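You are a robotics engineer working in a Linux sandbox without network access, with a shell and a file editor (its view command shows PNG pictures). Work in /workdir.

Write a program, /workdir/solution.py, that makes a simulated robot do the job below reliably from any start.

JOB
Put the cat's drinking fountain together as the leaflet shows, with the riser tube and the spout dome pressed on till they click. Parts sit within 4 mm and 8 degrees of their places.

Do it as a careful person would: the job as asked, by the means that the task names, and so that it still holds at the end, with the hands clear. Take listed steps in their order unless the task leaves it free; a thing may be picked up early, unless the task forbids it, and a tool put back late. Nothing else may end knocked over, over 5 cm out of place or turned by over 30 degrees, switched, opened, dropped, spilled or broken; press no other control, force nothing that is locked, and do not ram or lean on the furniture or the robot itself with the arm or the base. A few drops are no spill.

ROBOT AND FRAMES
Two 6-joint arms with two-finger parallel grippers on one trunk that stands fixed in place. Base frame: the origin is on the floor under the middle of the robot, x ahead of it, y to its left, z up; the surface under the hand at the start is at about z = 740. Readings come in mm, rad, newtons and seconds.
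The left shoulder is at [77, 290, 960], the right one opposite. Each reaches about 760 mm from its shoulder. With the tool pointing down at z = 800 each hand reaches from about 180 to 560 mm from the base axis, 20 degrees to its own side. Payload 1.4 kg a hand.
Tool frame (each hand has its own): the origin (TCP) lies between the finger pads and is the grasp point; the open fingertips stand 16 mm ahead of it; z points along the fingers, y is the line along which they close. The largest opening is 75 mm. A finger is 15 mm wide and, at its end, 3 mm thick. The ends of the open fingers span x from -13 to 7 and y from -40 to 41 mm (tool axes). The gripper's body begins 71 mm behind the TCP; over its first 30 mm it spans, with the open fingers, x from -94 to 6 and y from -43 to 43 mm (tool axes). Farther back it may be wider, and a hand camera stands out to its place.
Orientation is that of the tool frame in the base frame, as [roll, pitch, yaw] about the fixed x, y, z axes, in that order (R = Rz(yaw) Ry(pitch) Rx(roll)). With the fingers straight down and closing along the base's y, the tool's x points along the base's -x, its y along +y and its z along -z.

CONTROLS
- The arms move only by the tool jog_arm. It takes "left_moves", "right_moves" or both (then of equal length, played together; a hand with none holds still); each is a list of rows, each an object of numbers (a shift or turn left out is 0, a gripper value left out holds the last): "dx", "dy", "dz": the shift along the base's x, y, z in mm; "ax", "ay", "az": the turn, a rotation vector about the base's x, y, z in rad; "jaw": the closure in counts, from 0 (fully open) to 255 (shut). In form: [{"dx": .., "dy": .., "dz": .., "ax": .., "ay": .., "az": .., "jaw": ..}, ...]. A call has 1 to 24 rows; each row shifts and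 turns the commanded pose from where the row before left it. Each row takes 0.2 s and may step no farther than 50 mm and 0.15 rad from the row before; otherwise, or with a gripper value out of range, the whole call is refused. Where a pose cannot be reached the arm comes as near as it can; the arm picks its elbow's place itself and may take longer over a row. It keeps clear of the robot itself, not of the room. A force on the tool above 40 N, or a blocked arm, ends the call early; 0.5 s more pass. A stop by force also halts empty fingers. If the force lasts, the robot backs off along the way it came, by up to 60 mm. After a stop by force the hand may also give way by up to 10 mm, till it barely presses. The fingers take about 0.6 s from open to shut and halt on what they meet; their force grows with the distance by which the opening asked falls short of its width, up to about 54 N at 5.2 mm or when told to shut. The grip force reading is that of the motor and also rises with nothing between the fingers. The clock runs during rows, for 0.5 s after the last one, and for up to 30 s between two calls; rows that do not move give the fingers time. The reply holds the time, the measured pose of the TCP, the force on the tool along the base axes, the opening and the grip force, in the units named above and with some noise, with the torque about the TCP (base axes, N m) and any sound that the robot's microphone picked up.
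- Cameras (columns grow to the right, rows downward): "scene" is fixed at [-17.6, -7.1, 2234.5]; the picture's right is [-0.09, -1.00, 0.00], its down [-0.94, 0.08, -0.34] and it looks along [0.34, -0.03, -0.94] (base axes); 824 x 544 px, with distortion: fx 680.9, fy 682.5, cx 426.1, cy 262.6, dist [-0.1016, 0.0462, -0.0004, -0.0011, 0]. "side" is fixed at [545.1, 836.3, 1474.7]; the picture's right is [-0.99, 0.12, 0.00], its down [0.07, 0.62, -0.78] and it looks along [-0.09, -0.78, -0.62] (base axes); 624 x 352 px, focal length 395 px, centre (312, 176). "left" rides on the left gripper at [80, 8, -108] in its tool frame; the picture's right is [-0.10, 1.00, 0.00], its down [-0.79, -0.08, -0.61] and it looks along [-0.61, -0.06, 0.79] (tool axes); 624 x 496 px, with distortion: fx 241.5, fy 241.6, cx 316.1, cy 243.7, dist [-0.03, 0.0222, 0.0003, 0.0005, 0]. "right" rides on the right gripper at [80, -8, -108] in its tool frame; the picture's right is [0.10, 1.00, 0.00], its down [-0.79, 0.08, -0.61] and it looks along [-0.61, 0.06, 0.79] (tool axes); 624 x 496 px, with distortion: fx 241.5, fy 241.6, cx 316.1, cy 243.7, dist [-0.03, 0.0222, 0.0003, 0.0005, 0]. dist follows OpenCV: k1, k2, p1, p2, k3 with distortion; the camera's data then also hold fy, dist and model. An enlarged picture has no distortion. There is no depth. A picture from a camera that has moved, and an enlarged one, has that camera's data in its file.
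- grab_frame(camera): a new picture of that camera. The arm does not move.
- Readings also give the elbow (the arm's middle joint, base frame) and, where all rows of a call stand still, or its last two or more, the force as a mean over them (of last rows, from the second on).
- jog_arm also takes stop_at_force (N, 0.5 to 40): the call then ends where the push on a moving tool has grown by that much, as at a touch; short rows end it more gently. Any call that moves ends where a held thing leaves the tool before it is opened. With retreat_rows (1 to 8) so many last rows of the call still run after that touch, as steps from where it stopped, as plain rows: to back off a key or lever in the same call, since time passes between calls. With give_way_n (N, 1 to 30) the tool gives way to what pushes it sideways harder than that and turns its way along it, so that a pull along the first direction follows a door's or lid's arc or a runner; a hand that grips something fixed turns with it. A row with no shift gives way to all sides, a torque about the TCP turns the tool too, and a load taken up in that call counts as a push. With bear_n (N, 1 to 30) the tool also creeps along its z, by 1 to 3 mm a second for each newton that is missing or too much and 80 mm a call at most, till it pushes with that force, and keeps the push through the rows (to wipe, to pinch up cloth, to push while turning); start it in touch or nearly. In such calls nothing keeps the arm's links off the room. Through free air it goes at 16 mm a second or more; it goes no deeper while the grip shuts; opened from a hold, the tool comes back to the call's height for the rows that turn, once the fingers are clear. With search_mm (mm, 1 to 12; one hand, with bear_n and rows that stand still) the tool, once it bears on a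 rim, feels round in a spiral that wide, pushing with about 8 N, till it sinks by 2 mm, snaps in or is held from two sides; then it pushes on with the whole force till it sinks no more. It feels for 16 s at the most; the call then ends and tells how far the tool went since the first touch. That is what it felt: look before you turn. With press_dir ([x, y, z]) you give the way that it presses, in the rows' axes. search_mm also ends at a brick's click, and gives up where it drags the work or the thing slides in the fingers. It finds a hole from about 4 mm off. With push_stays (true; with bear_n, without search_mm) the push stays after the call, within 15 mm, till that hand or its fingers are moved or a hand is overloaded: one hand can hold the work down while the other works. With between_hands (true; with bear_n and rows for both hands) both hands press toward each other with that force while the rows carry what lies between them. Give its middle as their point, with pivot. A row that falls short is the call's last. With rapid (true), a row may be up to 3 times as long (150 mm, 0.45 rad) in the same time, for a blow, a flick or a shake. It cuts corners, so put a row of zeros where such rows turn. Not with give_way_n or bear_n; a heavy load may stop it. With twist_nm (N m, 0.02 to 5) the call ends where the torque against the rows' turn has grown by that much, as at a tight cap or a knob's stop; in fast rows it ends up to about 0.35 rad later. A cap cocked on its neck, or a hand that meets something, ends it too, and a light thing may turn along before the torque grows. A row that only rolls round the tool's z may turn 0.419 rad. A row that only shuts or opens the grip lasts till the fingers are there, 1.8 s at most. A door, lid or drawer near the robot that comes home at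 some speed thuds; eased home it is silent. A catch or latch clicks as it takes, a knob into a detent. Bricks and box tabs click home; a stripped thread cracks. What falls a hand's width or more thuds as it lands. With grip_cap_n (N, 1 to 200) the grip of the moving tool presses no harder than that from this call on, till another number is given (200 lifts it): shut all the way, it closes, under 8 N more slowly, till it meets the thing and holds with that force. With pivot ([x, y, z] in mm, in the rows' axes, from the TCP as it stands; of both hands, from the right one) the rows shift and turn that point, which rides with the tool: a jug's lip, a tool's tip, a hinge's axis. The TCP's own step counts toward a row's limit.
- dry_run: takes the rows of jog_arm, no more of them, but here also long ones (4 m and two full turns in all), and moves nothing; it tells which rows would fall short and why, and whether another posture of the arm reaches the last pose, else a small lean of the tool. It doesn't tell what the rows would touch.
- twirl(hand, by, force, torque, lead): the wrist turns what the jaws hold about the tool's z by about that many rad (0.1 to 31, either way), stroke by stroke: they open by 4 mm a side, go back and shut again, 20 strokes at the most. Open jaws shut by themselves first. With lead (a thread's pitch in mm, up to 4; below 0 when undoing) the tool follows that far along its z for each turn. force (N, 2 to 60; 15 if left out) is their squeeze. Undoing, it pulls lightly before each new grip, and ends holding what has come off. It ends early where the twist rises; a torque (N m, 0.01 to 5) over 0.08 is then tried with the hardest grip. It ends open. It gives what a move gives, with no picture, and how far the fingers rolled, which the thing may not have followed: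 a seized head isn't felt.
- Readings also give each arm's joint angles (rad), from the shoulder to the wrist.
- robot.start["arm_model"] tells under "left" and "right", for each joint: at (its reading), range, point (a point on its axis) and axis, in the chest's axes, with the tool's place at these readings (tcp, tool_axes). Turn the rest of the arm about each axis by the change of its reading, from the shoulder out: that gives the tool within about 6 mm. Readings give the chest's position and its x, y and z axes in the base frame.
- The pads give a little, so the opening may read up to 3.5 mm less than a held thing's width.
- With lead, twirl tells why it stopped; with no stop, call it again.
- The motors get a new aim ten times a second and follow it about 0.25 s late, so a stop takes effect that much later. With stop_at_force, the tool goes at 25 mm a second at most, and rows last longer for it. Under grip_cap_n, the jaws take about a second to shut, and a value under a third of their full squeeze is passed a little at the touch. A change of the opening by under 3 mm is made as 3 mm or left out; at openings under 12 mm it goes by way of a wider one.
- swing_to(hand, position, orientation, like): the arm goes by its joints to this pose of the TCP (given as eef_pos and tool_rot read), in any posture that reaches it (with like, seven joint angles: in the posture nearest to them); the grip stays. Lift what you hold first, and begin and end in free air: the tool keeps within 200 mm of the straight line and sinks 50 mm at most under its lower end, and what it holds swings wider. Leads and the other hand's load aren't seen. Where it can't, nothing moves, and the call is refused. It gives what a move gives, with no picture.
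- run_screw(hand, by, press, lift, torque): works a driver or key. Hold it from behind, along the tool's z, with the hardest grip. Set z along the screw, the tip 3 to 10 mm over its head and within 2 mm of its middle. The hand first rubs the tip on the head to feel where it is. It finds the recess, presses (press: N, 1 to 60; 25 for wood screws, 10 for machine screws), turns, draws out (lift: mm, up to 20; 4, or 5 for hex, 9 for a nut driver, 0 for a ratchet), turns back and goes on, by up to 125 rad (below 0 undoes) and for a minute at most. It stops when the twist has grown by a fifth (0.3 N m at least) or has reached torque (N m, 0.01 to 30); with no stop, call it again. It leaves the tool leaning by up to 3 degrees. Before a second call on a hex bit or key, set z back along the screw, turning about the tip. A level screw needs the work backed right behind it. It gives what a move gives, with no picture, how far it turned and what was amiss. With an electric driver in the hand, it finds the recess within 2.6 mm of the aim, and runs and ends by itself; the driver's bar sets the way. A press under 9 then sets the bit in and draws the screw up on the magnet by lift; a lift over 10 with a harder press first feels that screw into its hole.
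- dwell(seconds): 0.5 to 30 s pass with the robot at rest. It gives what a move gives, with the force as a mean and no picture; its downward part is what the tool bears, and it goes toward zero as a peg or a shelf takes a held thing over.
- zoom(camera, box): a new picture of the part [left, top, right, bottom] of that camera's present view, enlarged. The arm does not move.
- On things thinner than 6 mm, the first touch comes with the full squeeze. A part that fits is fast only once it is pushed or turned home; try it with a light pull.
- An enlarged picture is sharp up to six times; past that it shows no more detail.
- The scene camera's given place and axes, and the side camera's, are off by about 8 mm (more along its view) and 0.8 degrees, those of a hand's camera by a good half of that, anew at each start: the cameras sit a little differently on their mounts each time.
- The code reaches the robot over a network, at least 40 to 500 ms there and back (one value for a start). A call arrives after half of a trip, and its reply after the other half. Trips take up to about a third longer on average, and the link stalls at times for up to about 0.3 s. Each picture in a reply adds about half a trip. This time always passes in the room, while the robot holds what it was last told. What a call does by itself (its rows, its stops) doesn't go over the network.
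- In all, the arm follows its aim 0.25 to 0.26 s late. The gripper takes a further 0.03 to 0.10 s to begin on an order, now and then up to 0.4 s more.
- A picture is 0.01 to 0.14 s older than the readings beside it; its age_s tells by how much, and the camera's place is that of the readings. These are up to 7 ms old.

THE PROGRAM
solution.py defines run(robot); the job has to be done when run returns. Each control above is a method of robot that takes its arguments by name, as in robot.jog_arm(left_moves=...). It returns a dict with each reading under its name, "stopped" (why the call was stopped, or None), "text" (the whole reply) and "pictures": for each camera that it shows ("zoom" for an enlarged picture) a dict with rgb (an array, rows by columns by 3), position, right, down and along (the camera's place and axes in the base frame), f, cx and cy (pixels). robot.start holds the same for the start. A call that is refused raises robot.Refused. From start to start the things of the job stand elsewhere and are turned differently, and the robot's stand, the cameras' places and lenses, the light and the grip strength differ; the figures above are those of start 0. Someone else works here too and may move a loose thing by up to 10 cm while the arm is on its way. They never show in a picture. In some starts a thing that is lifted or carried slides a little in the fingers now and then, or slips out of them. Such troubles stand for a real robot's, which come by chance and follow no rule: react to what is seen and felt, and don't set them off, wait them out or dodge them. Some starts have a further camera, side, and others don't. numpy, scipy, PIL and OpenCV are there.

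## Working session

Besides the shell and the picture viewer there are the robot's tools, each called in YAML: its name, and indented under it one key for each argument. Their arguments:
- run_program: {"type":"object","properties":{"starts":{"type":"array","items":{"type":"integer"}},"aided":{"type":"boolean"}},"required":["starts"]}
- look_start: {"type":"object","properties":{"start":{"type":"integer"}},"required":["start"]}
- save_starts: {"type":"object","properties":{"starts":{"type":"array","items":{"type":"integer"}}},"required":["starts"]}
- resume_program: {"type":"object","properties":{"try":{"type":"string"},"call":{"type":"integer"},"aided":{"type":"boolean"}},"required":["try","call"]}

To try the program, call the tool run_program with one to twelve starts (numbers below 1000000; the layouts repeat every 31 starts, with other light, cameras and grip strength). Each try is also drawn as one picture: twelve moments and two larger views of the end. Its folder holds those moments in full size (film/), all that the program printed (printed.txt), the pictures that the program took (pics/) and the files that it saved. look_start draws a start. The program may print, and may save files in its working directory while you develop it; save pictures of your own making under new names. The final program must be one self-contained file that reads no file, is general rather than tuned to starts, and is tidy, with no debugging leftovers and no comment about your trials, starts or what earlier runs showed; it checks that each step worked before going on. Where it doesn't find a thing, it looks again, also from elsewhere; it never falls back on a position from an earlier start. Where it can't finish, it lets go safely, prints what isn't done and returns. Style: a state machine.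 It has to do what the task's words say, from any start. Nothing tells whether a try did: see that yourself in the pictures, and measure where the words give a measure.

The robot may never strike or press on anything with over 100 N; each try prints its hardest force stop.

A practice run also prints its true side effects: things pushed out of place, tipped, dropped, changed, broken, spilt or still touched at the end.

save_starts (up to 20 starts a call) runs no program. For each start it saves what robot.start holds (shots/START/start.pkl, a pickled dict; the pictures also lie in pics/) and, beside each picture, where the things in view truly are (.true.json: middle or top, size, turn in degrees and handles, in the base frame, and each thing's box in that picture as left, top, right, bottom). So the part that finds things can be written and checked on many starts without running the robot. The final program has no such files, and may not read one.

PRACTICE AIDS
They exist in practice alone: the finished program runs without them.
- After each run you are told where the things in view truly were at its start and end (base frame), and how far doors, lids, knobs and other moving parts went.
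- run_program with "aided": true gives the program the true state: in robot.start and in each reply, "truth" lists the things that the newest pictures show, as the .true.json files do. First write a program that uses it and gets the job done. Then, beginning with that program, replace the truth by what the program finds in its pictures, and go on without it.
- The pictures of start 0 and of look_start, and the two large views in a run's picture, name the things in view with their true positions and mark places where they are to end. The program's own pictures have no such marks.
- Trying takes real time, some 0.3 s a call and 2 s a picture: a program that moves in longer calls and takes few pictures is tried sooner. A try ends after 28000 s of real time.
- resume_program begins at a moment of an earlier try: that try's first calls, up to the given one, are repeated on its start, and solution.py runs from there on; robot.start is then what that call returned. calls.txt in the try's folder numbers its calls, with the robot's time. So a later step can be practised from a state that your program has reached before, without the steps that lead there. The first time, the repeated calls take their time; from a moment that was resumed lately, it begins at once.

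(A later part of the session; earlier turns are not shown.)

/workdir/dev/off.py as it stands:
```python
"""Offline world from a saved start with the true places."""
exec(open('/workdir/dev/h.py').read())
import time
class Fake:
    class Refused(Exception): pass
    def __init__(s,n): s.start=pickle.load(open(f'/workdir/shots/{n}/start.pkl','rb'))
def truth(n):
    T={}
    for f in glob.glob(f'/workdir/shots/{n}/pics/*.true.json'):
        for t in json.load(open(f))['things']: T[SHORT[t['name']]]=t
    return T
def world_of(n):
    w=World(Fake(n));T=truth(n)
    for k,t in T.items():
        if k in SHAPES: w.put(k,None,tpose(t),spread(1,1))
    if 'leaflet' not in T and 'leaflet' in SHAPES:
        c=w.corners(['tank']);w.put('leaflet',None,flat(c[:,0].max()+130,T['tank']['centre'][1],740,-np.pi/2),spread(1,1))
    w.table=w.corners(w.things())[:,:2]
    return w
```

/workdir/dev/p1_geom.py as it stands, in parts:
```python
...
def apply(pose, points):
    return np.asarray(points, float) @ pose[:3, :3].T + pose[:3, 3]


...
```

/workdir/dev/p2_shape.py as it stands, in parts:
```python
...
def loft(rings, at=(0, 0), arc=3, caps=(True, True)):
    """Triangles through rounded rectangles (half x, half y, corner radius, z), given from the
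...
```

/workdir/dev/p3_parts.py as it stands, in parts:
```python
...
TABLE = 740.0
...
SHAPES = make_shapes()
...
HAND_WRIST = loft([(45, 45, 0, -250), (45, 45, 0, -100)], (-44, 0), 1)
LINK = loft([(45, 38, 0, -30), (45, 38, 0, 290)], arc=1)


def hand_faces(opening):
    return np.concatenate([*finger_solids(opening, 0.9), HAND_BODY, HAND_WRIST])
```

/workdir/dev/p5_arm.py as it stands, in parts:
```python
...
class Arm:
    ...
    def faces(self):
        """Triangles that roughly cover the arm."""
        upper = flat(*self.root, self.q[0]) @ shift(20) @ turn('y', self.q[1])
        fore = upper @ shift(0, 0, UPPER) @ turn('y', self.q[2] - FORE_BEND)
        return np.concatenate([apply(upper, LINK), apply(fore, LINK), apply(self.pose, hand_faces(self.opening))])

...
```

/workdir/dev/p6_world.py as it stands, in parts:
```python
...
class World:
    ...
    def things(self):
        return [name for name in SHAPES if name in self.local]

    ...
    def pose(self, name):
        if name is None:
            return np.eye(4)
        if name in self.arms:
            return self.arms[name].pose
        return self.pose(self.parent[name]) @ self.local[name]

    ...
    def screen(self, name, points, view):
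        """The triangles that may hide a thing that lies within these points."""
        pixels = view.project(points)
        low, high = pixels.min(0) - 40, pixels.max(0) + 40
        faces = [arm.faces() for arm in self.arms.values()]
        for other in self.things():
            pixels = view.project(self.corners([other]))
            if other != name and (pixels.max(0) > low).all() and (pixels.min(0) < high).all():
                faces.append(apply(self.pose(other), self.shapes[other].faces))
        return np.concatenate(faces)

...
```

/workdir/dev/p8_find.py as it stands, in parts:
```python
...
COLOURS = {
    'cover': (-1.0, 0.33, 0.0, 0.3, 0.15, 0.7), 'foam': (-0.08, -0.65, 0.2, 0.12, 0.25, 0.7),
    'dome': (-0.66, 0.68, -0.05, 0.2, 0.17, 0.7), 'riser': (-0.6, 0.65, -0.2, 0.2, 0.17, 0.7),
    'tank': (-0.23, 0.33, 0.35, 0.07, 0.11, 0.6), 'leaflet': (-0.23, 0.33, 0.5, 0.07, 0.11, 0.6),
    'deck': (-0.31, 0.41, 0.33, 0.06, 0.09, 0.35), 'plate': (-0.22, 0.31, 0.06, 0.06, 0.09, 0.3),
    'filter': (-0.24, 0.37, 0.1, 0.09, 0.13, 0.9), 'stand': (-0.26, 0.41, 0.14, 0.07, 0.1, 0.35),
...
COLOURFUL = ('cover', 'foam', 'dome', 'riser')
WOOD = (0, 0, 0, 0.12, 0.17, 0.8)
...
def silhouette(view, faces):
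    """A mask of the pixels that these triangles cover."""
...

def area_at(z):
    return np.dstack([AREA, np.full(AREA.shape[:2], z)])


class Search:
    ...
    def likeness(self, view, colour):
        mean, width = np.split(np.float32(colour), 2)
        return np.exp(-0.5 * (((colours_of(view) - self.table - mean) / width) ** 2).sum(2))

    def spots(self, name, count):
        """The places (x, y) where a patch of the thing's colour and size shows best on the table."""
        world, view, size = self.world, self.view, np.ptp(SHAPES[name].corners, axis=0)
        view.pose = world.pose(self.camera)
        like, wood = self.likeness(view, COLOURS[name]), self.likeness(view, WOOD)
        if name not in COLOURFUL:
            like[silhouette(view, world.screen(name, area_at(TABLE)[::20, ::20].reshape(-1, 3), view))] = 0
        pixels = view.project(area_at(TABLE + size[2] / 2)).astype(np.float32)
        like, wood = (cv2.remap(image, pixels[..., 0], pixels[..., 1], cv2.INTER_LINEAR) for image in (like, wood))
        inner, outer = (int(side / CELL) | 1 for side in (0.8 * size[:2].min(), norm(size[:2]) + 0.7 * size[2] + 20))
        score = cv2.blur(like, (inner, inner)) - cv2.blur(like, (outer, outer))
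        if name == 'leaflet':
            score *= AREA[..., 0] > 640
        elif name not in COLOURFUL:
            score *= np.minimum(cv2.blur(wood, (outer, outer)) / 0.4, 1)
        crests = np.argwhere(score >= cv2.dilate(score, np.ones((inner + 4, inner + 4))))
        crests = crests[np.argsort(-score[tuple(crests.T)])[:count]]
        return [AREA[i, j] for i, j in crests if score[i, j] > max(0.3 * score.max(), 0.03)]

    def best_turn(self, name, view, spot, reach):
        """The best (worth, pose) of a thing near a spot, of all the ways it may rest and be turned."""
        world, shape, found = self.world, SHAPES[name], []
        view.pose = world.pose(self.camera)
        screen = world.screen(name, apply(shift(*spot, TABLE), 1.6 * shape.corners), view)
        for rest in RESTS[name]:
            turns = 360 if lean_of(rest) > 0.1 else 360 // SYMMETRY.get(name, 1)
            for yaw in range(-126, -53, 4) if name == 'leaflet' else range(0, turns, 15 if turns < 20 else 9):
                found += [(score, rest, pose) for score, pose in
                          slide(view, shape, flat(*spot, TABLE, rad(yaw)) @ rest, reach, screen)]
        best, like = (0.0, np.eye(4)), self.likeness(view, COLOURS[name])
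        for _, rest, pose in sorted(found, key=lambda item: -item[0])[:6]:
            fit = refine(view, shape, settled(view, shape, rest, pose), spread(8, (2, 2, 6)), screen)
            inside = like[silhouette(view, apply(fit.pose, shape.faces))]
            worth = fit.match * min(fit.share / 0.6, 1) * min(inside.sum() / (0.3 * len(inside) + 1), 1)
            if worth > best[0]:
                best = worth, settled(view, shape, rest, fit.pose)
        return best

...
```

```bash
cd /workdir; python - <<'E'
p='dev/p3_parts.py';s=open(p).read()
s=s.replace("""LINK = loft([(45, 38, 0, -30), (45, 38, 0, 290)], arc=1)
""","""HAND_CAMERA = loft([(55, 24, 0, -145), (55, 24, 0, -100)], (58, 0), 1)
LINK = loft([(45, 42, 0, -50), (45, 42, 0, 290)], arc=1)
TRUNK = loft([(140, 400, 0, 850), (140, 400, 0, 930)], arc=1)
""").replace("HAND_BODY, HAND_WRIST])","HAND_BODY, HAND_WRIST, HAND_CAMERA])")
open(p,'w').write(s)
p='dev/p6_world.py';s=open(p).read()
s=s.replace("faces = [arm.faces() for arm in self.arms.values()]","faces = [TRUNK, *(arm.faces() for arm in self.arms.values())]")
open(p,'w').write(s)
p='dev/p8_find.py';s=open(p).read()
s=s.replace("""        if name not in COLOURFUL:
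            like[silhouette(view, world.screen(name, area_at(TABLE)[::20, ::20].reshape(-1, 3), view))] = 0
""","""        known = [apply(world.pose(other), SHAPES[other].faces) for other in world.things()
                 if other != name and (other in COLOURFUL or name not in COLOURFUL)]
        if name not in COLOURFUL:
            known += [TRUNK, *(arm.faces() for arm in world.arms.values())]
        like[grown(silhouette(view, np.concatenate([np.zeros((0, 3, 3)), *known])), 3)] = 0
""")
s=s.replace("""def area_at(z):""","""def grown(mask, pixels):
    return cv2.dilate(mask.astype(np.uint8), np.ones((2 * pixels + 1,) * 2)) > 0


def area_at(z):""")
s=s.replace("""        best, like = (0.0, np.eye(4)), self.likeness(view, COLOURS[name])
""","""        best, like, wood = (0.0, np.eye(4)), self.likeness(view, COLOURS[name]), self.likeness(view, WOOD)
""")
s=s.replace("""            inside = like[silhouette(view, apply(fit.pose, shape.faces))]
            worth = fit.match * min(fit.share / 0.6, 1) * min(inside.sum() / (0.3 * len(inside) + 1), 1)
""","""            inside = silhouette(view, apply(fit.pose, shape.faces))
            round_it = grown(inside, 7) & ~grown(inside, 2)
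            signs = [fit.share / 0.6, like[inside].sum() / (0.3 * inside.sum() + 1),
                     (wood[inside] < 0.5).sum() / (0.9 * inside.sum() + 1),
                     (1 - like if name in COLOURFUL else wood)[round_it].sum() / (0.35 * round_it.sum() + 1)]
            worth = fit.match * np.minimum(signs, 1).prod()
""")
open(p,'w').write(s)
E
(OMP_NUM_THREADS=1 python /tmp/t2.py 0 1 2 3 4 5 6 7 8 9 > /tmp/a.txt 2>&1 &  OMP_NUM_THREADS=1 python /tmp/t2.py 10 11 12 13 14 15 16 17 18 19 > /tmp/b.txt 2>&1; wait); cat /tmp/a.txt /tmp/b.txt | sed 's/cover:0 0.[0-9.\/]* | //; s/foam:0 0.[0-9.\/]* | //; s/dome:0 0.[0-9.\/]* | //'
```

```text
0 27s riser:1 0.28/0.17 !!438mm | tank:1 0.66/0.31 | leaflet:3 0.82/0.35 (862,21|-78) | deck:0 0.37/0.35 | plate:1 0.70/0.08 | filter:1 0.31/0.21 !!626mm | stand:3 0.38/0.35 !!678mm | pump:0 0.50/0.38
1 18s riser:0 0.66/0.00 | tank:3 0.74/0.29 | leaflet:3 0.11/0.09 (1018,439|-109) | deck:0 0.63/0.17 | plate:0 0.75/0.14 | filter:2 0.88/0.44 | stand:0 0.72/0.50 | pump:0 0.78/0.38
2 20s riser:3 0.72/0.32 | tank:1 0.68/0.33 | leaflet:1 0.92/0.44 (851,263|-90) | deck:0 0.57/0.04 | plate:0 0.62/0.17 | filter:0 0.87/0.43 | stand:0 0.73/0.26 | pump:0 0.63/0.35 !-177°
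3 27s riser:1 0.74/0.00 | tank:0 0.71/0.27 | leaflet:2 0.62/0.38 | deck:0 0.53/0.11 | plate:0 0.33/0.21 !!436mm | filter:0 0.42/0.36 !!713mm | stand:1 0.45/0.41 !!277mm | pump:0 0.82/0.38
4 24s riser:1 0.64/0.33 | tank:0 0.64/0.29 | leaflet:2 0.90/0.50 (862,240|-84) | deck:0 0.56/0.00 | plate:0 0.69/0.20 | filter:1 0.97/0.44 | stand:0 0.69/0.17 | pump:0 0.57/0.36 !-179°
5 20s riser:1 0.48/0.32 | tank:0 0.72/0.41 | leaflet:0 0.92/0.45 (847,193|-101) | deck:0 0.60/0.00 | plate:0 0.65/0.17 | filter:1 0.90/0.45 | stand:0 0.69/0.19 | pump:0 0.60/0.42 !-179°
6 22s riser:1 0.61/0.39 | tank:0 0.70/0.38 | leaflet:0 0.82/0.04 (801,197|-87) | deck:0 0.64/0.00 | plate:0 0.71/0.19 | filter:1 0.94/0.45 | stand:0 0.72/0.50 | pump:3 0.45/0.33 !!723mm
7 33s riser:2 0.68/0.18 | tank:1 0.74/0.42 | leaflet:0 0.71/0.48 (835,239|-97) | deck:0 0.60/0.00 | plate:0 0.75/0.36 | filter:2 0.96/0.42 | stand:0 0.58/0.33 | pump:0 0.63/0.43 !180°
8 21s riser:1 0.54/0.39 | tank:0 0.47/0.47 !!345mm | leaflet:1 0.53/0.35 (802,-40|-86) | deck:0 0.55/0.44 | plate:1 0.35/0.13 !!347mm | filter:2 0.92/0.43 | stand:0 0.66/0.42 | pump:2 0.50/0.45 !-179°
9 31s riser:3 0.77/0.23 | tank:3 0.31/0.29 !!61mm | leaflet:1 0.85/0.30 | deck:0 0.54/0.07 | plate:2 0.16/0.06 !!68mm | filter:2 0.92/0.37 | stand:1 0.74/0.57 | pump:0 0.68/0.52
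10 22s riser:0 0.38/0.09 !!399mm | tank:0 0.61/0.43 | leaflet:0 0.86/0.07 (748,203|-86) | deck:0 0.54/0.00 | plate:0 0.62/0.21 | filter:1 0.92/0.40 | stand:0 0.62/0.18 | pump:2 0.60/0.49 !!138mm
11 19s riser:0 0.65/0.16 | tank:1 0.72/0.45 | leaflet:3 0.24/0.16 (682,-5|-91) | deck:0 0.61/0.00 | plate:0 0.75/0.24 | filter:1 0.89/0.45 | stand:0 0.74/0.38 | pump:0 0.70/0.32
12 21s riser:1 0.64/0.22 | tank:3 0.29/0.17 !!297mm | leaflet:3 0.84/0.29 (772,144|-99) | deck:0 0.53/0.00 | plate:2 0.47/0.17 | filter:2 0.95/0.42 | stand:0 0.50/0.35 | pump:0 0.40/0.35 !!599mm
13 25s riser:2 0.67/0.35 | tank:0 0.40/0.19 !!290mm | leaflet:0 0.16/0.09 (740,-117|-90) | deck:0 0.66/0.00 | plate:0 0.42/0.13 !!291mm | filter:2 0.84/0.42 | stand:0 0.75/0.40 | pump:0 0.73/0.37 !180°
14 26s riser:1 0.26/0.15 !!315mm | tank:1 0.70/0.35 | leaflet:3 0.88/0.26 (780,-67|-97) | deck:0 0.61/0.32 | plate:0 0.70/0.14 | filter:1 0.97/0.16 | stand:2 0.25/0.25 !!181mm | pump:2 0.62/0.60 !!653mm
15 18s riser:1 0.63/0.38 | tank:0 0.73/0.35 | leaflet:3 0.92/0.48 (877,6|-100) | deck:0 0.60/0.00 | plate:0 0.73/0.16 | filter:1 0.95/0.45 | stand:0 0.71/0.17 | pump:0 0.57/0.46 !180°
16 19s riser:2 0.70/0.38 | tank:1 0.76/0.36 | leaflet:1 0.49/0.45 (794,32|-86) | deck:0 0.67/0.00 | plate:0 0.80/0.00 | filter:1 0.81/0.34 | stand:0 0.73/0.41 | pump:0 0.76/0.49
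17 29s riser:3 0.72/0.27 | tank:1 0.73/0.39 | leaflet:2 0.90/0.54 (839,60|-92) | deck:0 0.60/0.00 | plate:0 0.73/0.15 | filter:0 0.97/0.45 | stand:0 0.77/0.11 | pump:0 0.64/0.25
18 24s riser:0 0.65/0.15 | tank:1 0.70/0.47 | leaflet:0 0.29/0.12 (925,512|-109) | deck:0 0.58/0.38 | plate:0 0.74/0.22 | filter:1 0.48/0.45 !!525mm | stand:0 0.36/0.29 !!514mm | pump:3 0.49/0.48 !!132mm
19 23s riser:2 0.38/0.34 | tank:1 0.73/0.29 | leaflet:1 0.24/0.20 (737,60|-93) | deck:0 0.62/0.00 | plate:0 0.71/0.07 | filter:2 0.94/0.19 | stand:0 0.70/0.43 | pump:0 0.65/0.11
```

```bash
cd /workdir; ls; ls dev runs; wc -l dev/*.py; cat solution.py
```

```text
dev
log.txt
pics
runs
shots
solution.py
start0
dev:
__pycache__
bundle.py
bundle2.py
dbg.py
dbg2.py
dbg3.py
drv.py
fing.py
fing2.py
h.py
k0.py
kin.py
lay.py
mont.py
off.py
ov.py
p1_geom.py
p2_shape.py
p3_parts.py
p4_fit.py
p5_arm.py
p6_world.py
p7_plan.py
p8_find.py
p9_job.py
plot.py

runs:
001_start0
003_start18
004_start18
004_start5
005_start18
006_start6
007_start6
008_start18
009_start15
010_start12
010_start18
011_start18
012_start18
013_start18
014_start18
015_start18
016_start18
017_start18
018_start18
018_start9
    61 dev/bundle.py
    61 dev/bundle2.py
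    25 dev/dbg.py
    38 dev/dbg2.py
    73 dev/dbg3.py
    35 dev/drv.py
    21 dev/fing.py
    44 dev/fing2.py
     3 dev/h.py
    18 dev/k0.py
    26 dev/kin.py
    11 dev/lay.py
    16 dev/mont.py
    19 dev/off.py
     9 dev/ov.py
    76 dev/p1_geom.py
   134 dev/p2_shape.py
    88 dev/p3_parts.py
   222 dev/p4_fit.py
   202 dev/p5_arm.py
   168 dev/p6_world.py
   322 dev/p7_plan.py
   146 dev/p8_find.py
   225 dev/p9_job.py
    13 dev/plot.py
  2056 total
for _f in('h','dbg2','dbg3'): exec(open('/workdir/dev/%s.py'%_f).read())
def run(robot):
    start_job(robot,aided=True)
```

```bash
cd /workdir/dev; cat p1_geom.py p2_shape.py
```

```text
import collections
import copy
import itertools

import cv2
import numpy as np
from scipy.spatial import ConvexHull
from scipy.spatial.transform import Rotation

# ---------------------------------------------------------------- poses (4 x 4 matrices, mm)


def turn(axis, angle):
    """The pose that turns by angle (rad) about the axis 'x', 'y' or 'z'."""
    pose = np.eye(4)
    i, j = {'x': (1, 2), 'y': (2, 0), 'z': (0, 1)}[axis]
    pose[i, i] = pose[j, j] = np.cos(angle)
    pose[j, i] = np.sin(angle)
    pose[i, j] = -np.sin(angle)
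    return pose


def shift(x=0.0, y=0.0, z=0.0):
    pose = np.eye(4)
    pose[:3, 3] = x, y, z
    return pose


def flat(x, y, z, yaw):
    return shift(x, y, z) @ turn('z', yaw)


def inv(pose):
    out = np.eye(4)
    out[:3, :3] = pose[:3, :3].T
    out[:3, 3] = -pose[:3, :3].T @ pose[:3, 3]
    return out


def apply(pose, points):
    return np.asarray(points, float) @ pose[:3, :3].T + pose[:3, 3]


def nudge(pose, step):
    """Shifts a pose by step[:3] and turns it about its own origin by step[3:], in outer axes."""
    out = pose.copy()
    out[:3, :3] = cv2.Rodrigues(np.asarray(step[3:], float))[0] @ pose[:3, :3]
    out[:3, 3] += step[:3]
    return out


def between(start, end):
    """The step that nudges start to end."""
    spin = Rotation.from_matrix(end[:3, :3] @ start[:3, :3].T).as_rotvec()
    return np.r_[end[:3, 3] - start[:3, 3], spin]


def yaw_of(pose):
    return np.arctan2(pose[1, 0] - pose[0, 1], pose[0, 0] + pose[1, 1])


def lean_of(pose):
    return np.arccos(np.clip(pose[2, 2], -1, 1))


def wrap(angle, period=2 * np.pi):
    return (angle + period / 2) % period - period / 2


def norm(vectors, axis=-1):
    return np.linalg.norm(vectors, axis=axis)


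rad = np.radians
deg = np.degrees

# ---------------------------------------------------------------- shapes


def loft(rings, at=(0, 0), arc=3, caps=(True, True)):
    """Triangles through rounded rectangles (half x, half y, corner radius, z), given from the
    bottom round the outside to the top; caps says which ends are closed."""
    loops = []
    for half_x, half_y, radius, z in rings:
        loop = []
        for k, (sx, sy) in enumerate(((1, 1), (-1, 1), (-1, -1), (1, -1))):
            for a in (k + np.linspace(0, 1, arc)) * np.pi / 2:
                loop.append((at[0] + sx * (half_x - radius) + radius * np.cos(a),
                             at[1] + sy * (half_y - radius) + radius * np.sin(a), z))
        loops.append(np.array(loop))
    if caps[0]:
        loops.insert(0, np.tile([*at, rings[0][3]], (4 * arc, 1)))
    if caps[1]:
        loops.append(np.tile([*at, rings[-1][3]], (4 * arc, 1)))
    return skin(loops)


def skin(loops):
    faces = []
    for low, high in zip(loops, loops[1:]):
        low_next, high_next = np.roll(low, -1, 0), np.roll(high, -1, 0)
        faces += [np.stack([low, low_next, high_next], 1), np.stack([low, high_next, high], 1)]
    faces = np.concatenate(faces)
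    return faces[norm(np.cross(faces[:, 1] - faces[:, 0], faces[:, 2] - faces[:, 0])) > 1e-6]


def ridge(half_x, half_y, low, high, at=(0, 0)):
    return loft([(half_x, half_y, 0, low), (half_x, half_y, 0, high)], at, 1, (False, True))


def soft_block(half_x, half_y, high, radius):
    rings = []
    for a in rad([-90, -45, -0.01, 0.01, 45, 90]):
        inset = radius * (1 - np.cos(a))
        z = (high - radius if a > 0 else radius) + radius * np.sin(a)
        rings.append((half_x - inset, half_y - inset, radius - inset, z))
    return loft(rings)


def lathe(profile, at=(0, 0), caps=(False, False), arc=7):
    return loft([(r, r, r, z) for r, z in profile], at, arc, caps)


def ring_mark(radius, z, at=(0, 0)):
    """A dark disc on a top face."""
    a = np.linspace(0, 2 * np.pi, 24, endpoint=False)
    return np.c_[at[0] + radius * np.cos(a), at[1] + radius * np.sin(a), np.full(24, z)], -1


def box_mark(half_x, half_y, z, at=(0, 0)):
    """A dark rectangle on a top face."""
    signs = np.array([(1, 1), (-1, 1), (-1, -1), (1, -1)])
    return np.c_[signs * (half_x, half_y) + at, np.full(4, z)], -1


def wall_mark(x, half_x, y, low, high, shade):
    """A light (shade 1) or dark (-1) rectangle on a wall that faces -y."""
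    return np.array([(x - half_x, y, low), (x + half_x, y, low),
                     (x + half_x, y, high), (x - half_x, y, high)], float), shade


class Shape:
    """A rigid body: its triangles, and points along every line that may show as an edge.
    tint is the mix of red, green and blue in which it stands out from its background."""

    def __init__(self, solids, marks=(), tint=(0, 0, 1), step=3.0):
        self.faces = np.concatenate(solids)
        self.corners = np.unique(self.faces.reshape(-1, 3).round(2), axis=0)
        lines = []
        for solid in solids:
            normals = np.cross(solid[:, 1] - solid[:, 0], solid[:, 2] - solid[:, 0])
            normals /= norm(normals)[:, None]
            waiting = {}
            for face, normal in zip(solid.round(4) + 0.0, normals):
                for k in range(3):
                    a, b = face[k], face[k - 2]
                    other = waiting.pop((*b, *a), None)
                    if other is None:
                        waiting[(*a, *b)] = normal
                    elif other @ normal < 0.9995 and np.cross(normal, other) @ (b - a) > 0:
                        sharp = other @ normal < 0.77 and abs(normal[2] - other[2]) > 0.3
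                        lines.append((a, b, normal, other, sharp * np.sign(normal[2] - other[2])))
        for mark, shade in marks:
            normal = np.cross(mark[1] - mark[0], mark[2] - mark[1])
            normal /= norm(normal)
            lines += [(a, b, normal, normal, shade) for a, b in zip(mark, np.roll(mark, -1, 0))]
        rows = []
        for a, b, first, second, shade in lines:
            length = norm(b - a)
            count = max(1, int(round(length / step)))
            for k in range(count):
                rows.append(np.r_[a + (b - a) * (k + 0.5) / count, (b - a) / length, first, second,
                                  shade, length / count])
        rows = np.array(rows)
        self.points, self.along, self.first, self.second = np.split(rows[:, :12], 4, 1)
        self.shade, self.length = rows[:, 12], rows[:, 13]
        self.tint = np.tile(np.float32(tint), (len(rows), 1))

    def squashed(self, scale):
        """A copy of a block that is scaled along its axes."""
        block = copy.copy(self)
        block.faces, block.corners, block.points = self.faces * scale, self.corners * scale, self.points * scale
        return block

    def edges_seen(self, eye):
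        """Indices of the edge points that show from eye, which of them are outline, and on which
        side (1 left, -1 right) the body or its lighter face lies."""
        first = np.einsum('ij,ij->i', self.first, eye - self.points) > 0
        second = np.einsum('ij,ij->i', self.second, eye - self.points) > 0
        index = np.flatnonzero((first != second) | ((self.shade != 0) & first))
        index = index[~hidden(self.faces, eye, self.points[index], 0.25)]
        outline = first[index] != second[index]
        return index, outline, np.where(outline, np.where(first[index], 1, -1), self.shade[index])


def hidden(faces, eye, points, slack):
    """Which of the points lie more than slack behind one of the triangles, as seen from eye."""
    faces = faces - eye
    normals = np.cross(faces[:, 1] - faces[:, 0], faces[:, 2] - faces[:, 0])
    offsets = np.einsum('ij,ij->i', normals, faces[:, 0])
    front = offsets < 0
    faces, planes = faces[front], normals[front] / offsets[front, None]
    rays = points - eye
    rays = (rays * (1 - slack / norm(rays))[:, None]).astype(np.float32)
    hit = rays @ planes.T.astype(np.float32) > 1
    for k in range(3):
        hit &= rays @ np.cross(faces[:, k], faces[:, k - 2]).T.astype(np.float32) <= 0
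    return hit.any(1)
```

```bash
cd /workdir/dev; cat p3_parts.py p4_fit.py
```

```text
# ---------------------------------------------------------------- the parts
# Each frame has its origin in the middle of the underside; +y points to the riser's side.

TABLE = 740.0
AXIS_Y = 36.0
GREY, DARK, BLUE = (0, 0, 1), (-0.7, -0.3, 0), (-0.7, 0, 0.7)


def tray(half_x, half_y, radius, low, high, wall, floor, closed=True):
    return loft([(half_x, half_y, radius, low), (half_x, half_y, radius, high),
                 (half_x - wall, half_y - wall, radius - wall, high),
                 (half_x - wall, half_y - wall, radius - wall, floor)], arc=5, caps=(closed, True))


def collar(radius, low, high):
    return lathe([(radius, low), (radius, high), (8.8, high), (8.8, low)], (0, AXIS_Y))


def make_shapes():
    wall = [(2.9, 0), (1.45, 0.39), (0.39, 1.45), (0, 2.9)]
    wall += [(1.5 - 1.5 * np.cos(a), 83.5 + 1.5 * np.sin(a)) for a in np.linspace(0, np.pi, 7)] + [(3, 3)]
    tank = [loft([(85 - inset, 75 - inset, 7.8 - inset, z) for inset, z in wall], arc=5)]
    tank += [ridge(1.4, 34.7, 3, 12.4, (s * 24.2, 14.75)) for s in (-1, 1)]
    tank += [ridge(24, 1.4, 3, 12.4, (0, y)) for y in (-18.6, 7.8, 48.1)]
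    tank += [ridge(4, 2.6, 3, 53.6, (s * 79, t * 50)) for s in (-1, 1) for t in (-1, 1)]
    deck = [tray(80.5, 70.5, 5, 0, 9, 3, 3), collar(14, 3, 24)]
    deck += [ridge(37.2, 1.3, 3, 8.3, (0, -28 + s * 25.2)) for s in (-1, 1)]
    deck += [ridge(1.3, 15.1, 3, 8.3, (s * 47.2, -28)) for s in (-1, 1)]
    dome = lathe([(12.3, 0), (12.3, 16), (25, 16.01), (25, 24.8), (16, 31.5), (6, 34)], caps=(True, True), arc=9)
    board = loft([(210, 1, 0, z) for z in np.linspace(0, 300, 16)], arc=1)
    return {
        'tank': Shape(tank),
        'pump': Shape([soft_block(22, 18, 34, 1.7), lathe([(5, 34), (5, 43.6), (4, 46)], (0, 8), (False, True))],
                      [wall_mark(k * 5.05, 1.3, -18, 10, 27, 1) for k in range(-3, 4)], DARK, 2.0),
        'foam': Shape([soft_block(22, 11, 30, 1.5)], (), (0.3, 0.6, -0.7), 2.0),
        'cover': Shape([loft([(29, 38, 1.2, 0), (29, 38, 1.2, 40)])], [ring_mark(8.75, 40, (0, 21.25))],
                       (-0.7, 0.7, 0.2), 2.0),
        'riser': Shape([lathe([(5.3, 0), (8, 0), (8, 85), (5.3, 85), (5.3, 0.01)])], (), BLUE, 2.0),
        'deck': Shape(deck),
        'filter': Shape([soft_block(45, 23, 18, 1.0)],
                        [box_mark(12.5, 17.9, 18.5, (k * 28, 0)) for k in (-1, 0, 1)], GREY, 2.0),
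        'plate': Shape([tray(85, 75, 8, 6, 16, 3, 9, False), collar(16, 9, 27)],
                       [box_mark(1.5, 15, 9.2, (k * 8.75, -40)) for k in range(-4, 5)]),
        'dome': Shape([dome], [ring_mark(3.5, 34)], BLUE, 2.0),
        'stand': Shape([soft_block(65, 25, 8, 1.2), lathe([(7.6, 8), (7.6, 18)], (40, 0), (False, True))],
                       (), (-0.3, 0, 0.7)),
        'leaflet': Shape([apply(shift(0, -95.5) @ turn('x', rad(-28)), board)], (), GREY, 6.0),
    }


SHAPES = make_shapes()

# The leaflet's steps, each with its part's place in the tank's frame.
PLACES = {'pump': shift(0, 28, 3), 'foam': shift(0, -5.5, 3), 'cover': shift(0, 14.75, 3),
          'riser': shift(0, AXIS_Y, 37), 'deck': shift(0, 0, 54), 'filter': shift(0, -28, 57),
          'plate': shift(0, 0, 79), 'dome': shift(0, AXIS_Y, 108)}

# ---------------------------------------------------------------- the hand
# Cross-sections of a finger in the tool's frame: z, x from, x to, y from, y to.
FINGER = np.array([(-62, -92, 7.7, 2.5, 24), (-54, -80, 7.7, 2.2, 22.6), (-40, -56, 7, 1.4, 17.8),
                   (-20, -37.2, 7.4, 1.1, 8.3), (0, -19.3, 5.2, 0, 5.4), (10, -11.2, 6, 0, 3.3),
                   (16, -5.6, 5, 0, 2.6)])
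TIP = 16.0
WIDEST = 75.0


def finger_solids(opening, fat=0.0):
    solids = []
    for side in (1, -1):
        loops = []
        for z, x0, x1, y0, y1 in FINGER:
            x0, x1, y0, y1 = x0 - fat, x1 + fat, y0 + opening / 2 - fat, y1 + opening / 2 + fat
            loop = np.array([(x1, y0, z), (x1, y1, z), (x0, y1 - 0.1 * (y1 - y0), z), (x0, y0, z)])
            loops.append(((loop + (0, 0, fat)) * (1, side, 1))[::side])
        solids.append(skin([np.tile(loops[0].mean(0), (4, 1)), *loops, np.tile(loops[-1].mean(0), (4, 1))]))
    return solids


HAND_BODY = loft([(53, 70, 0, -100), (53, 70, 0, -57)], (-43, 0), 1)
HAND_WRIST = loft([(45, 45, 0, -250), (45, 45, 0, -100)], (-44, 0), 1)
HAND_CAMERA = loft([(55, 24, 0, -145), (55, 24, 0, -100)], (58, 0), 1)
LINK = loft([(45, 42, 0, -50), (45, 42, 0, 290)], arc=1)
TRUNK = loft([(140, 400, 0, 850), (140, 400, 0, 930)], arc=1)


def hand_faces(opening):
    return np.concatenate([*finger_solids(opening, 0.9), HAND_BODY, HAND_WRIST, HAND_CAMERA])

# ---------------------------------------------------------------- fitting shapes to pictures


class View:
    """A picture without distortion, and the pose of its camera."""

    def __init__(self, picture, pose=None):
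        self.rgb = np.ascontiguousarray(picture['rgb'])
        self.focal = float(picture['f'])
        self.centre = np.array([picture['cx'], picture['cy']], float) - 0.5
        self.size = np.array(self.rgb.shape[1::-1])
        if picture.get('dist') is not None:
            lens = np.array([[self.focal, 0, self.centre[0]],
                             [0, picture.get('fy', self.focal), self.centre[1]], [0, 0, 1]])
            ideal = lens.copy()
            ideal[1, 1] = self.focal
            self.rgb = cv2.undistort(self.rgb, lens, np.array(picture['dist'], float), None, ideal)
        self.pose = camera_pose(picture) if pose is None else pose
        self.levels = [cv2.GaussianBlur(self.rgb.astype(np.float32), (0, 0), 0.6)]
        self.maps = {}

    @property
    def eye(self):
        return self.pose[:3, 3]

    def level(self, k):
        while len(self.levels) <= k:
            self.levels.append(cv2.pyrDown(self.levels[-1]))
        return self.levels[k]

    def project(self, points):
        seen = apply(inv(self.pose), points)
        return seen[..., :2] / np.maximum(seen[..., 2:], 1.0) * self.focal + self.centre

    def on_level(self, pixels, z):
        """Where the rays through these pixels meet the level plane at height z."""
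        pixels = np.asarray(pixels, float)
        rays = np.concatenate([(pixels - self.centre) / self.focal, np.ones_like(pixels[..., :1])], -1)
        rays = rays @ self.pose[:3, :3].T
        return self.eye + rays * (z - self.eye[2]) / np.minimum(rays[..., 2:], -1e-3)

    def contains(self, pixels, margin=3):
        return ((pixels > margin) & (pixels < self.size - 1 - margin)).all(-1)

    def sample(self, pixels, level=0):
        pixels = (pixels / 2 ** level).astype(np.float32)
        return cv2.remap(self.level(level), pixels[..., 0], pixels[..., 1], cv2.INTER_LINEAR,
                         borderMode=cv2.BORDER_REPLICATE)


def camera_pose(picture):
    pose = shift(*picture['position'])
    axes = np.array([picture['right'], picture['down'], picture['along']], float).T
    pose[:3, :3] = Rotation.from_matrix(axes).as_matrix()
    return pose


class Edges:
    """The edge points of a shape that show in a view, with the triangles of screen in the way."""

    def __init__(self, view, shape, pose, screen=None, most=700):
        index, outline, side = shape.edges_seen(apply(inv(pose), view.eye))
        world = apply(pose, shape.points[index])
        keep = view.contains(view.project(world))
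        if screen is not None:
            keep[keep] = ~hidden(screen, view.eye, world[keep], 0.6)
        self.share = shape.length[index[keep]].sum() / max(shape.length[index].sum(), 1e-6)
        keep = np.flatnonzero(keep)
        if len(keep) > most:
            keep = keep[np.linspace(0, len(keep) - 1, most).astype(int)]
        self.view, self.index, self.outline = view, index[keep], outline[keep]
        self.points = shape.points[self.index]
        self.along = shape.along[self.index] * -side[keep, None]
        self.tint = np.where(self.outline[:, None], shape.tint[self.index], np.float32(1 / 3))
        self.weight = np.minimum(shape.length[self.index] / 2.5, 1)

    def place(self, pose):
        """Pixels of the points, and the unit normals of their edges, toward the lighter side."""
        pixels = self.view.project(apply(pose, self.points))
        ahead = self.view.project(apply(pose, self.points + 0.1 * self.along)) - pixels
        ahead /= np.maximum(norm(ahead), 1e-9)[:, None]
        return pixels, np.c_[-ahead[:, 1], ahead[:, 0]]

    def contrast(self, pixels, normals, level, reach):
        """The colour step across each edge, at offsets of -reach to reach pixels of that level."""
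        across = np.arange(-reach - 1, reach + 2)[None, :, None] * normals[:, None] * 2 ** level
        along = np.c_[normals[:, 1], -normals[:, 0]][:, None] * 1.5 * 2 ** level
        line = sum(self.view.sample(pixels[:, None] + across + k * along, level) for k in (-1, 0, 1))
        change = line[:, 2:] - line[:, :-2]
        expected = np.einsum('ijk,ik->ij', change, self.tint)
        return np.maximum(expected, 0.2 * norm(change)) / (line.mean((1, 2))[:, None] + 90)

    def slopes(self, pose, normals):
        """How far each edge moves along its normal (pixels) with a nudge of the pose."""
        world = apply(pose, self.points)
        seen = apply(inv(self.view.pose), world)
        grad = np.c_[normals, -np.einsum('ij,ij->i', normals, seen[:, :2]) / seen[:, 2]]
        grad = (grad * (self.view.focal / seen[:, 2:])) @ self.view.pose[:3, :3].T
        return np.c_[grad, np.cross(world - pose[:3, 3], grad)]

    def nearest(self, pose, level, width):
        """For each point: its edge's normal, the offset (pixels) to the picture's edges nearby,
        and how much that offset can be trusted."""
        pixels, normals = self.place(pose)
        reach = int(np.ceil(2.5 * width)) + 1
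        step = self.contrast(pixels, normals, level, reach)
        before, here, after = step[:, :-2], step[:, 1:-1], step[:, 2:]
        peak = (here >= before) & (here > after)
        offset = np.arange(1 - reach, reach) + 0.5 * (before - after) / np.minimum(before + after - 2 * here, -1e-6)
        pull = peak * salience(here) * np.exp(-0.5 * (np.clip(offset, -99, 99) / width) ** 2)
        total = pull.sum(1)
        mean = (pull * offset * peak).sum(1) / np.maximum(total, 1e-9)
        return normals, mean * 2 ** level, total / (total + 0.25) * self.weight

    def match(self, pose, level=0):
        """The share of the edges that the picture shows right where they should be."""
        if len(self.index) < 8:
            return 0.0
        step = self.contrast(*self.place(pose), level, 4)
        near = step[:, 3:6].max(1)
        crest = near >= np.maximum(step[:, 2], step[:, 6])
        return float(np.average(salience(near) * crest, weights=self.weight))


def salience(step):
    return step ** 2 / (step ** 2 + 0.1 ** 2)


class Fit:
    """A fitted pose, how well it matches, how much of the shape showed, and its information matrix."""

    def __init__(self, pose, match=0.0, share=0.0, info=np.zeros((6, 6))):
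        self.pose, self.match, self.share, self.info = pose, match, share, info
        self.is_good = match >= 0.4 and share >= 0.12


def spread(mm, degrees):
    """A covariance of a pose from standard deviations, one or three for shift and for turn."""
    return np.diag(np.r_[np.broadcast_to(mm, 3), np.broadcast_to(rad(degrees), 3)] ** 2)


def refine(view, shape, pose, cov, screen=None, prior=None, coarse=2):
    """Moves pose until the shape's edges lie on the picture's, held to the prior by cov."""
    prior = pose if prior is None else prior
    stiff = np.linalg.inv(cov)
    seen_from = None
    for level, width in [(k, 1.6) for k in range(coarse, -1, -1)] + [(0, 0.9)]:
        eye = apply(inv(pose), view.eye)
        if seen_from is None or norm(eye - seen_from) > 0.01 * norm(eye):
            edges, seen_from = Edges(view, shape, pose, screen, 600), eye
        if len(edges.index) < 8:
            return Fit(pose)
        for _ in range(6):
            normals, offset, trust = edges.nearest(pose, level, width)
            slopes = edges.slopes(pose, normals)
            trust = trust / (2.0 * width * 2 ** level) ** 2
            info = slopes.T @ (slopes * trust[:, None])
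            step = np.linalg.solve(info + stiff, slopes.T @ (trust * offset) - stiff @ between(prior, pose))
            pose = nudge(pose, 1.3 * step)
            if np.abs(slopes @ step).max() < 0.1 * 2 ** level:
                break
    return Fit(pose, edges.match(pose), edges.share, info)


def slide(view, shape, pose, reach, screen=None, count=1):
    """The best poses (score, pose) found by sliding the shape across the picture by up to reach mm."""
    edges = Edges(view, shape, pose, screen, 250)
    if len(edges.index) < 8:
        return []
    scale = view.focal / apply(inv(view.pose) @ pose, edges.points.mean(0))[2]
    pixels, normals = edges.place(pose)
    size = np.ptp(pixels, axis=0).max()
    level = int(np.clip(np.ceil(np.log2(max(min(reach * scale / 25, size / 40), size / 150))), 0, 4))
    span = int(np.clip(reach * scale / 2 ** level, 2, MAP_BORDER - 2))
    bins = np.round(np.arctan2(normals[:, 1], normals[:, 0]) / np.pi * 8).astype(int) % 16
    cells = np.round(pixels / 2 ** level).astype(int) + MAP_BORDER
    score = np.zeros((2 * span + 1, 2 * span + 1), np.float32)
    for (u, v), k, tint, weight in zip(cells, bins, edges.tint.tolist(), edges.weight):
        score += weight * edge_maps(view, level, tuple(tint))[k, v - span:v + span + 1, u - span:u + span + 1]
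    score /= edges.weight.sum()
    crests = np.argwhere(score >= cv2.dilate(score, np.ones((5, 5))))
    crests = crests[np.argsort(-score[tuple(crests.T)])[:count]]
    moves = (crests[:, ::-1] - span) * 2 ** level / scale @ view.pose[:3, :2].T
    return [(float(score[v, u]), shift(*move) @ pose) for (v, u), move in zip(crests, moves)]


def locate(view, shape, prior, cov, screen=None):
    """The best fit of a shape that is expected at prior, give or take cov."""
    stiff = np.linalg.inv(cov)
    reach = 3 * np.sqrt(np.linalg.eigvalsh(cov[:3, :3])[-1])
    fits = [refine(view, shape, prior, cov, screen, prior, coarse) for coarse in (1, 2)]
    if reach > 4:
        found = slide(view, shape, prior, reach, screen, 3)
        fits += [refine(view, shape, pose, cov, screen, prior) for score, pose in found
                 if score > 0.75 * found[0][0]]

    def merit(fit):
        off = between(prior, fit.pose)
        return fit.match - 0.002 * (off @ stiff @ off)

    return max(fits, key=merit)


MAP_BORDER = 80


def edge_maps(view, level, tint):
    """For sixteen directions, how clearly the picture rises in that tint at or beside each pixel."""
    if (level, tint) not in view.maps:
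        image = view.level(level)
        mixed = image @ np.float32(tint)
        gx, gy = cv2.Sobel(mixed, -1, 1, 0, scale=0.25), cv2.Sobel(mixed, -1, 0, 1, scale=0.25)
        steep = np.hypot(gx, gy) + 1e-6
        clear = salience(0.7 * steep / (cv2.blur(image.mean(2), (5, 5)) + 30))
        maps = []
        for a in np.arange(16) * np.pi / 8:
            lined = np.maximum((np.float32(np.cos(a)) * gx + np.float32(np.sin(a)) * gy) / steep, 0) ** 8
            maps.append(np.pad(cv2.GaussianBlur(clear * lined, (0, 0), 0.7), MAP_BORDER))
        view.maps[level, tint] = np.array(maps)
    return view.maps[level, tint]
```

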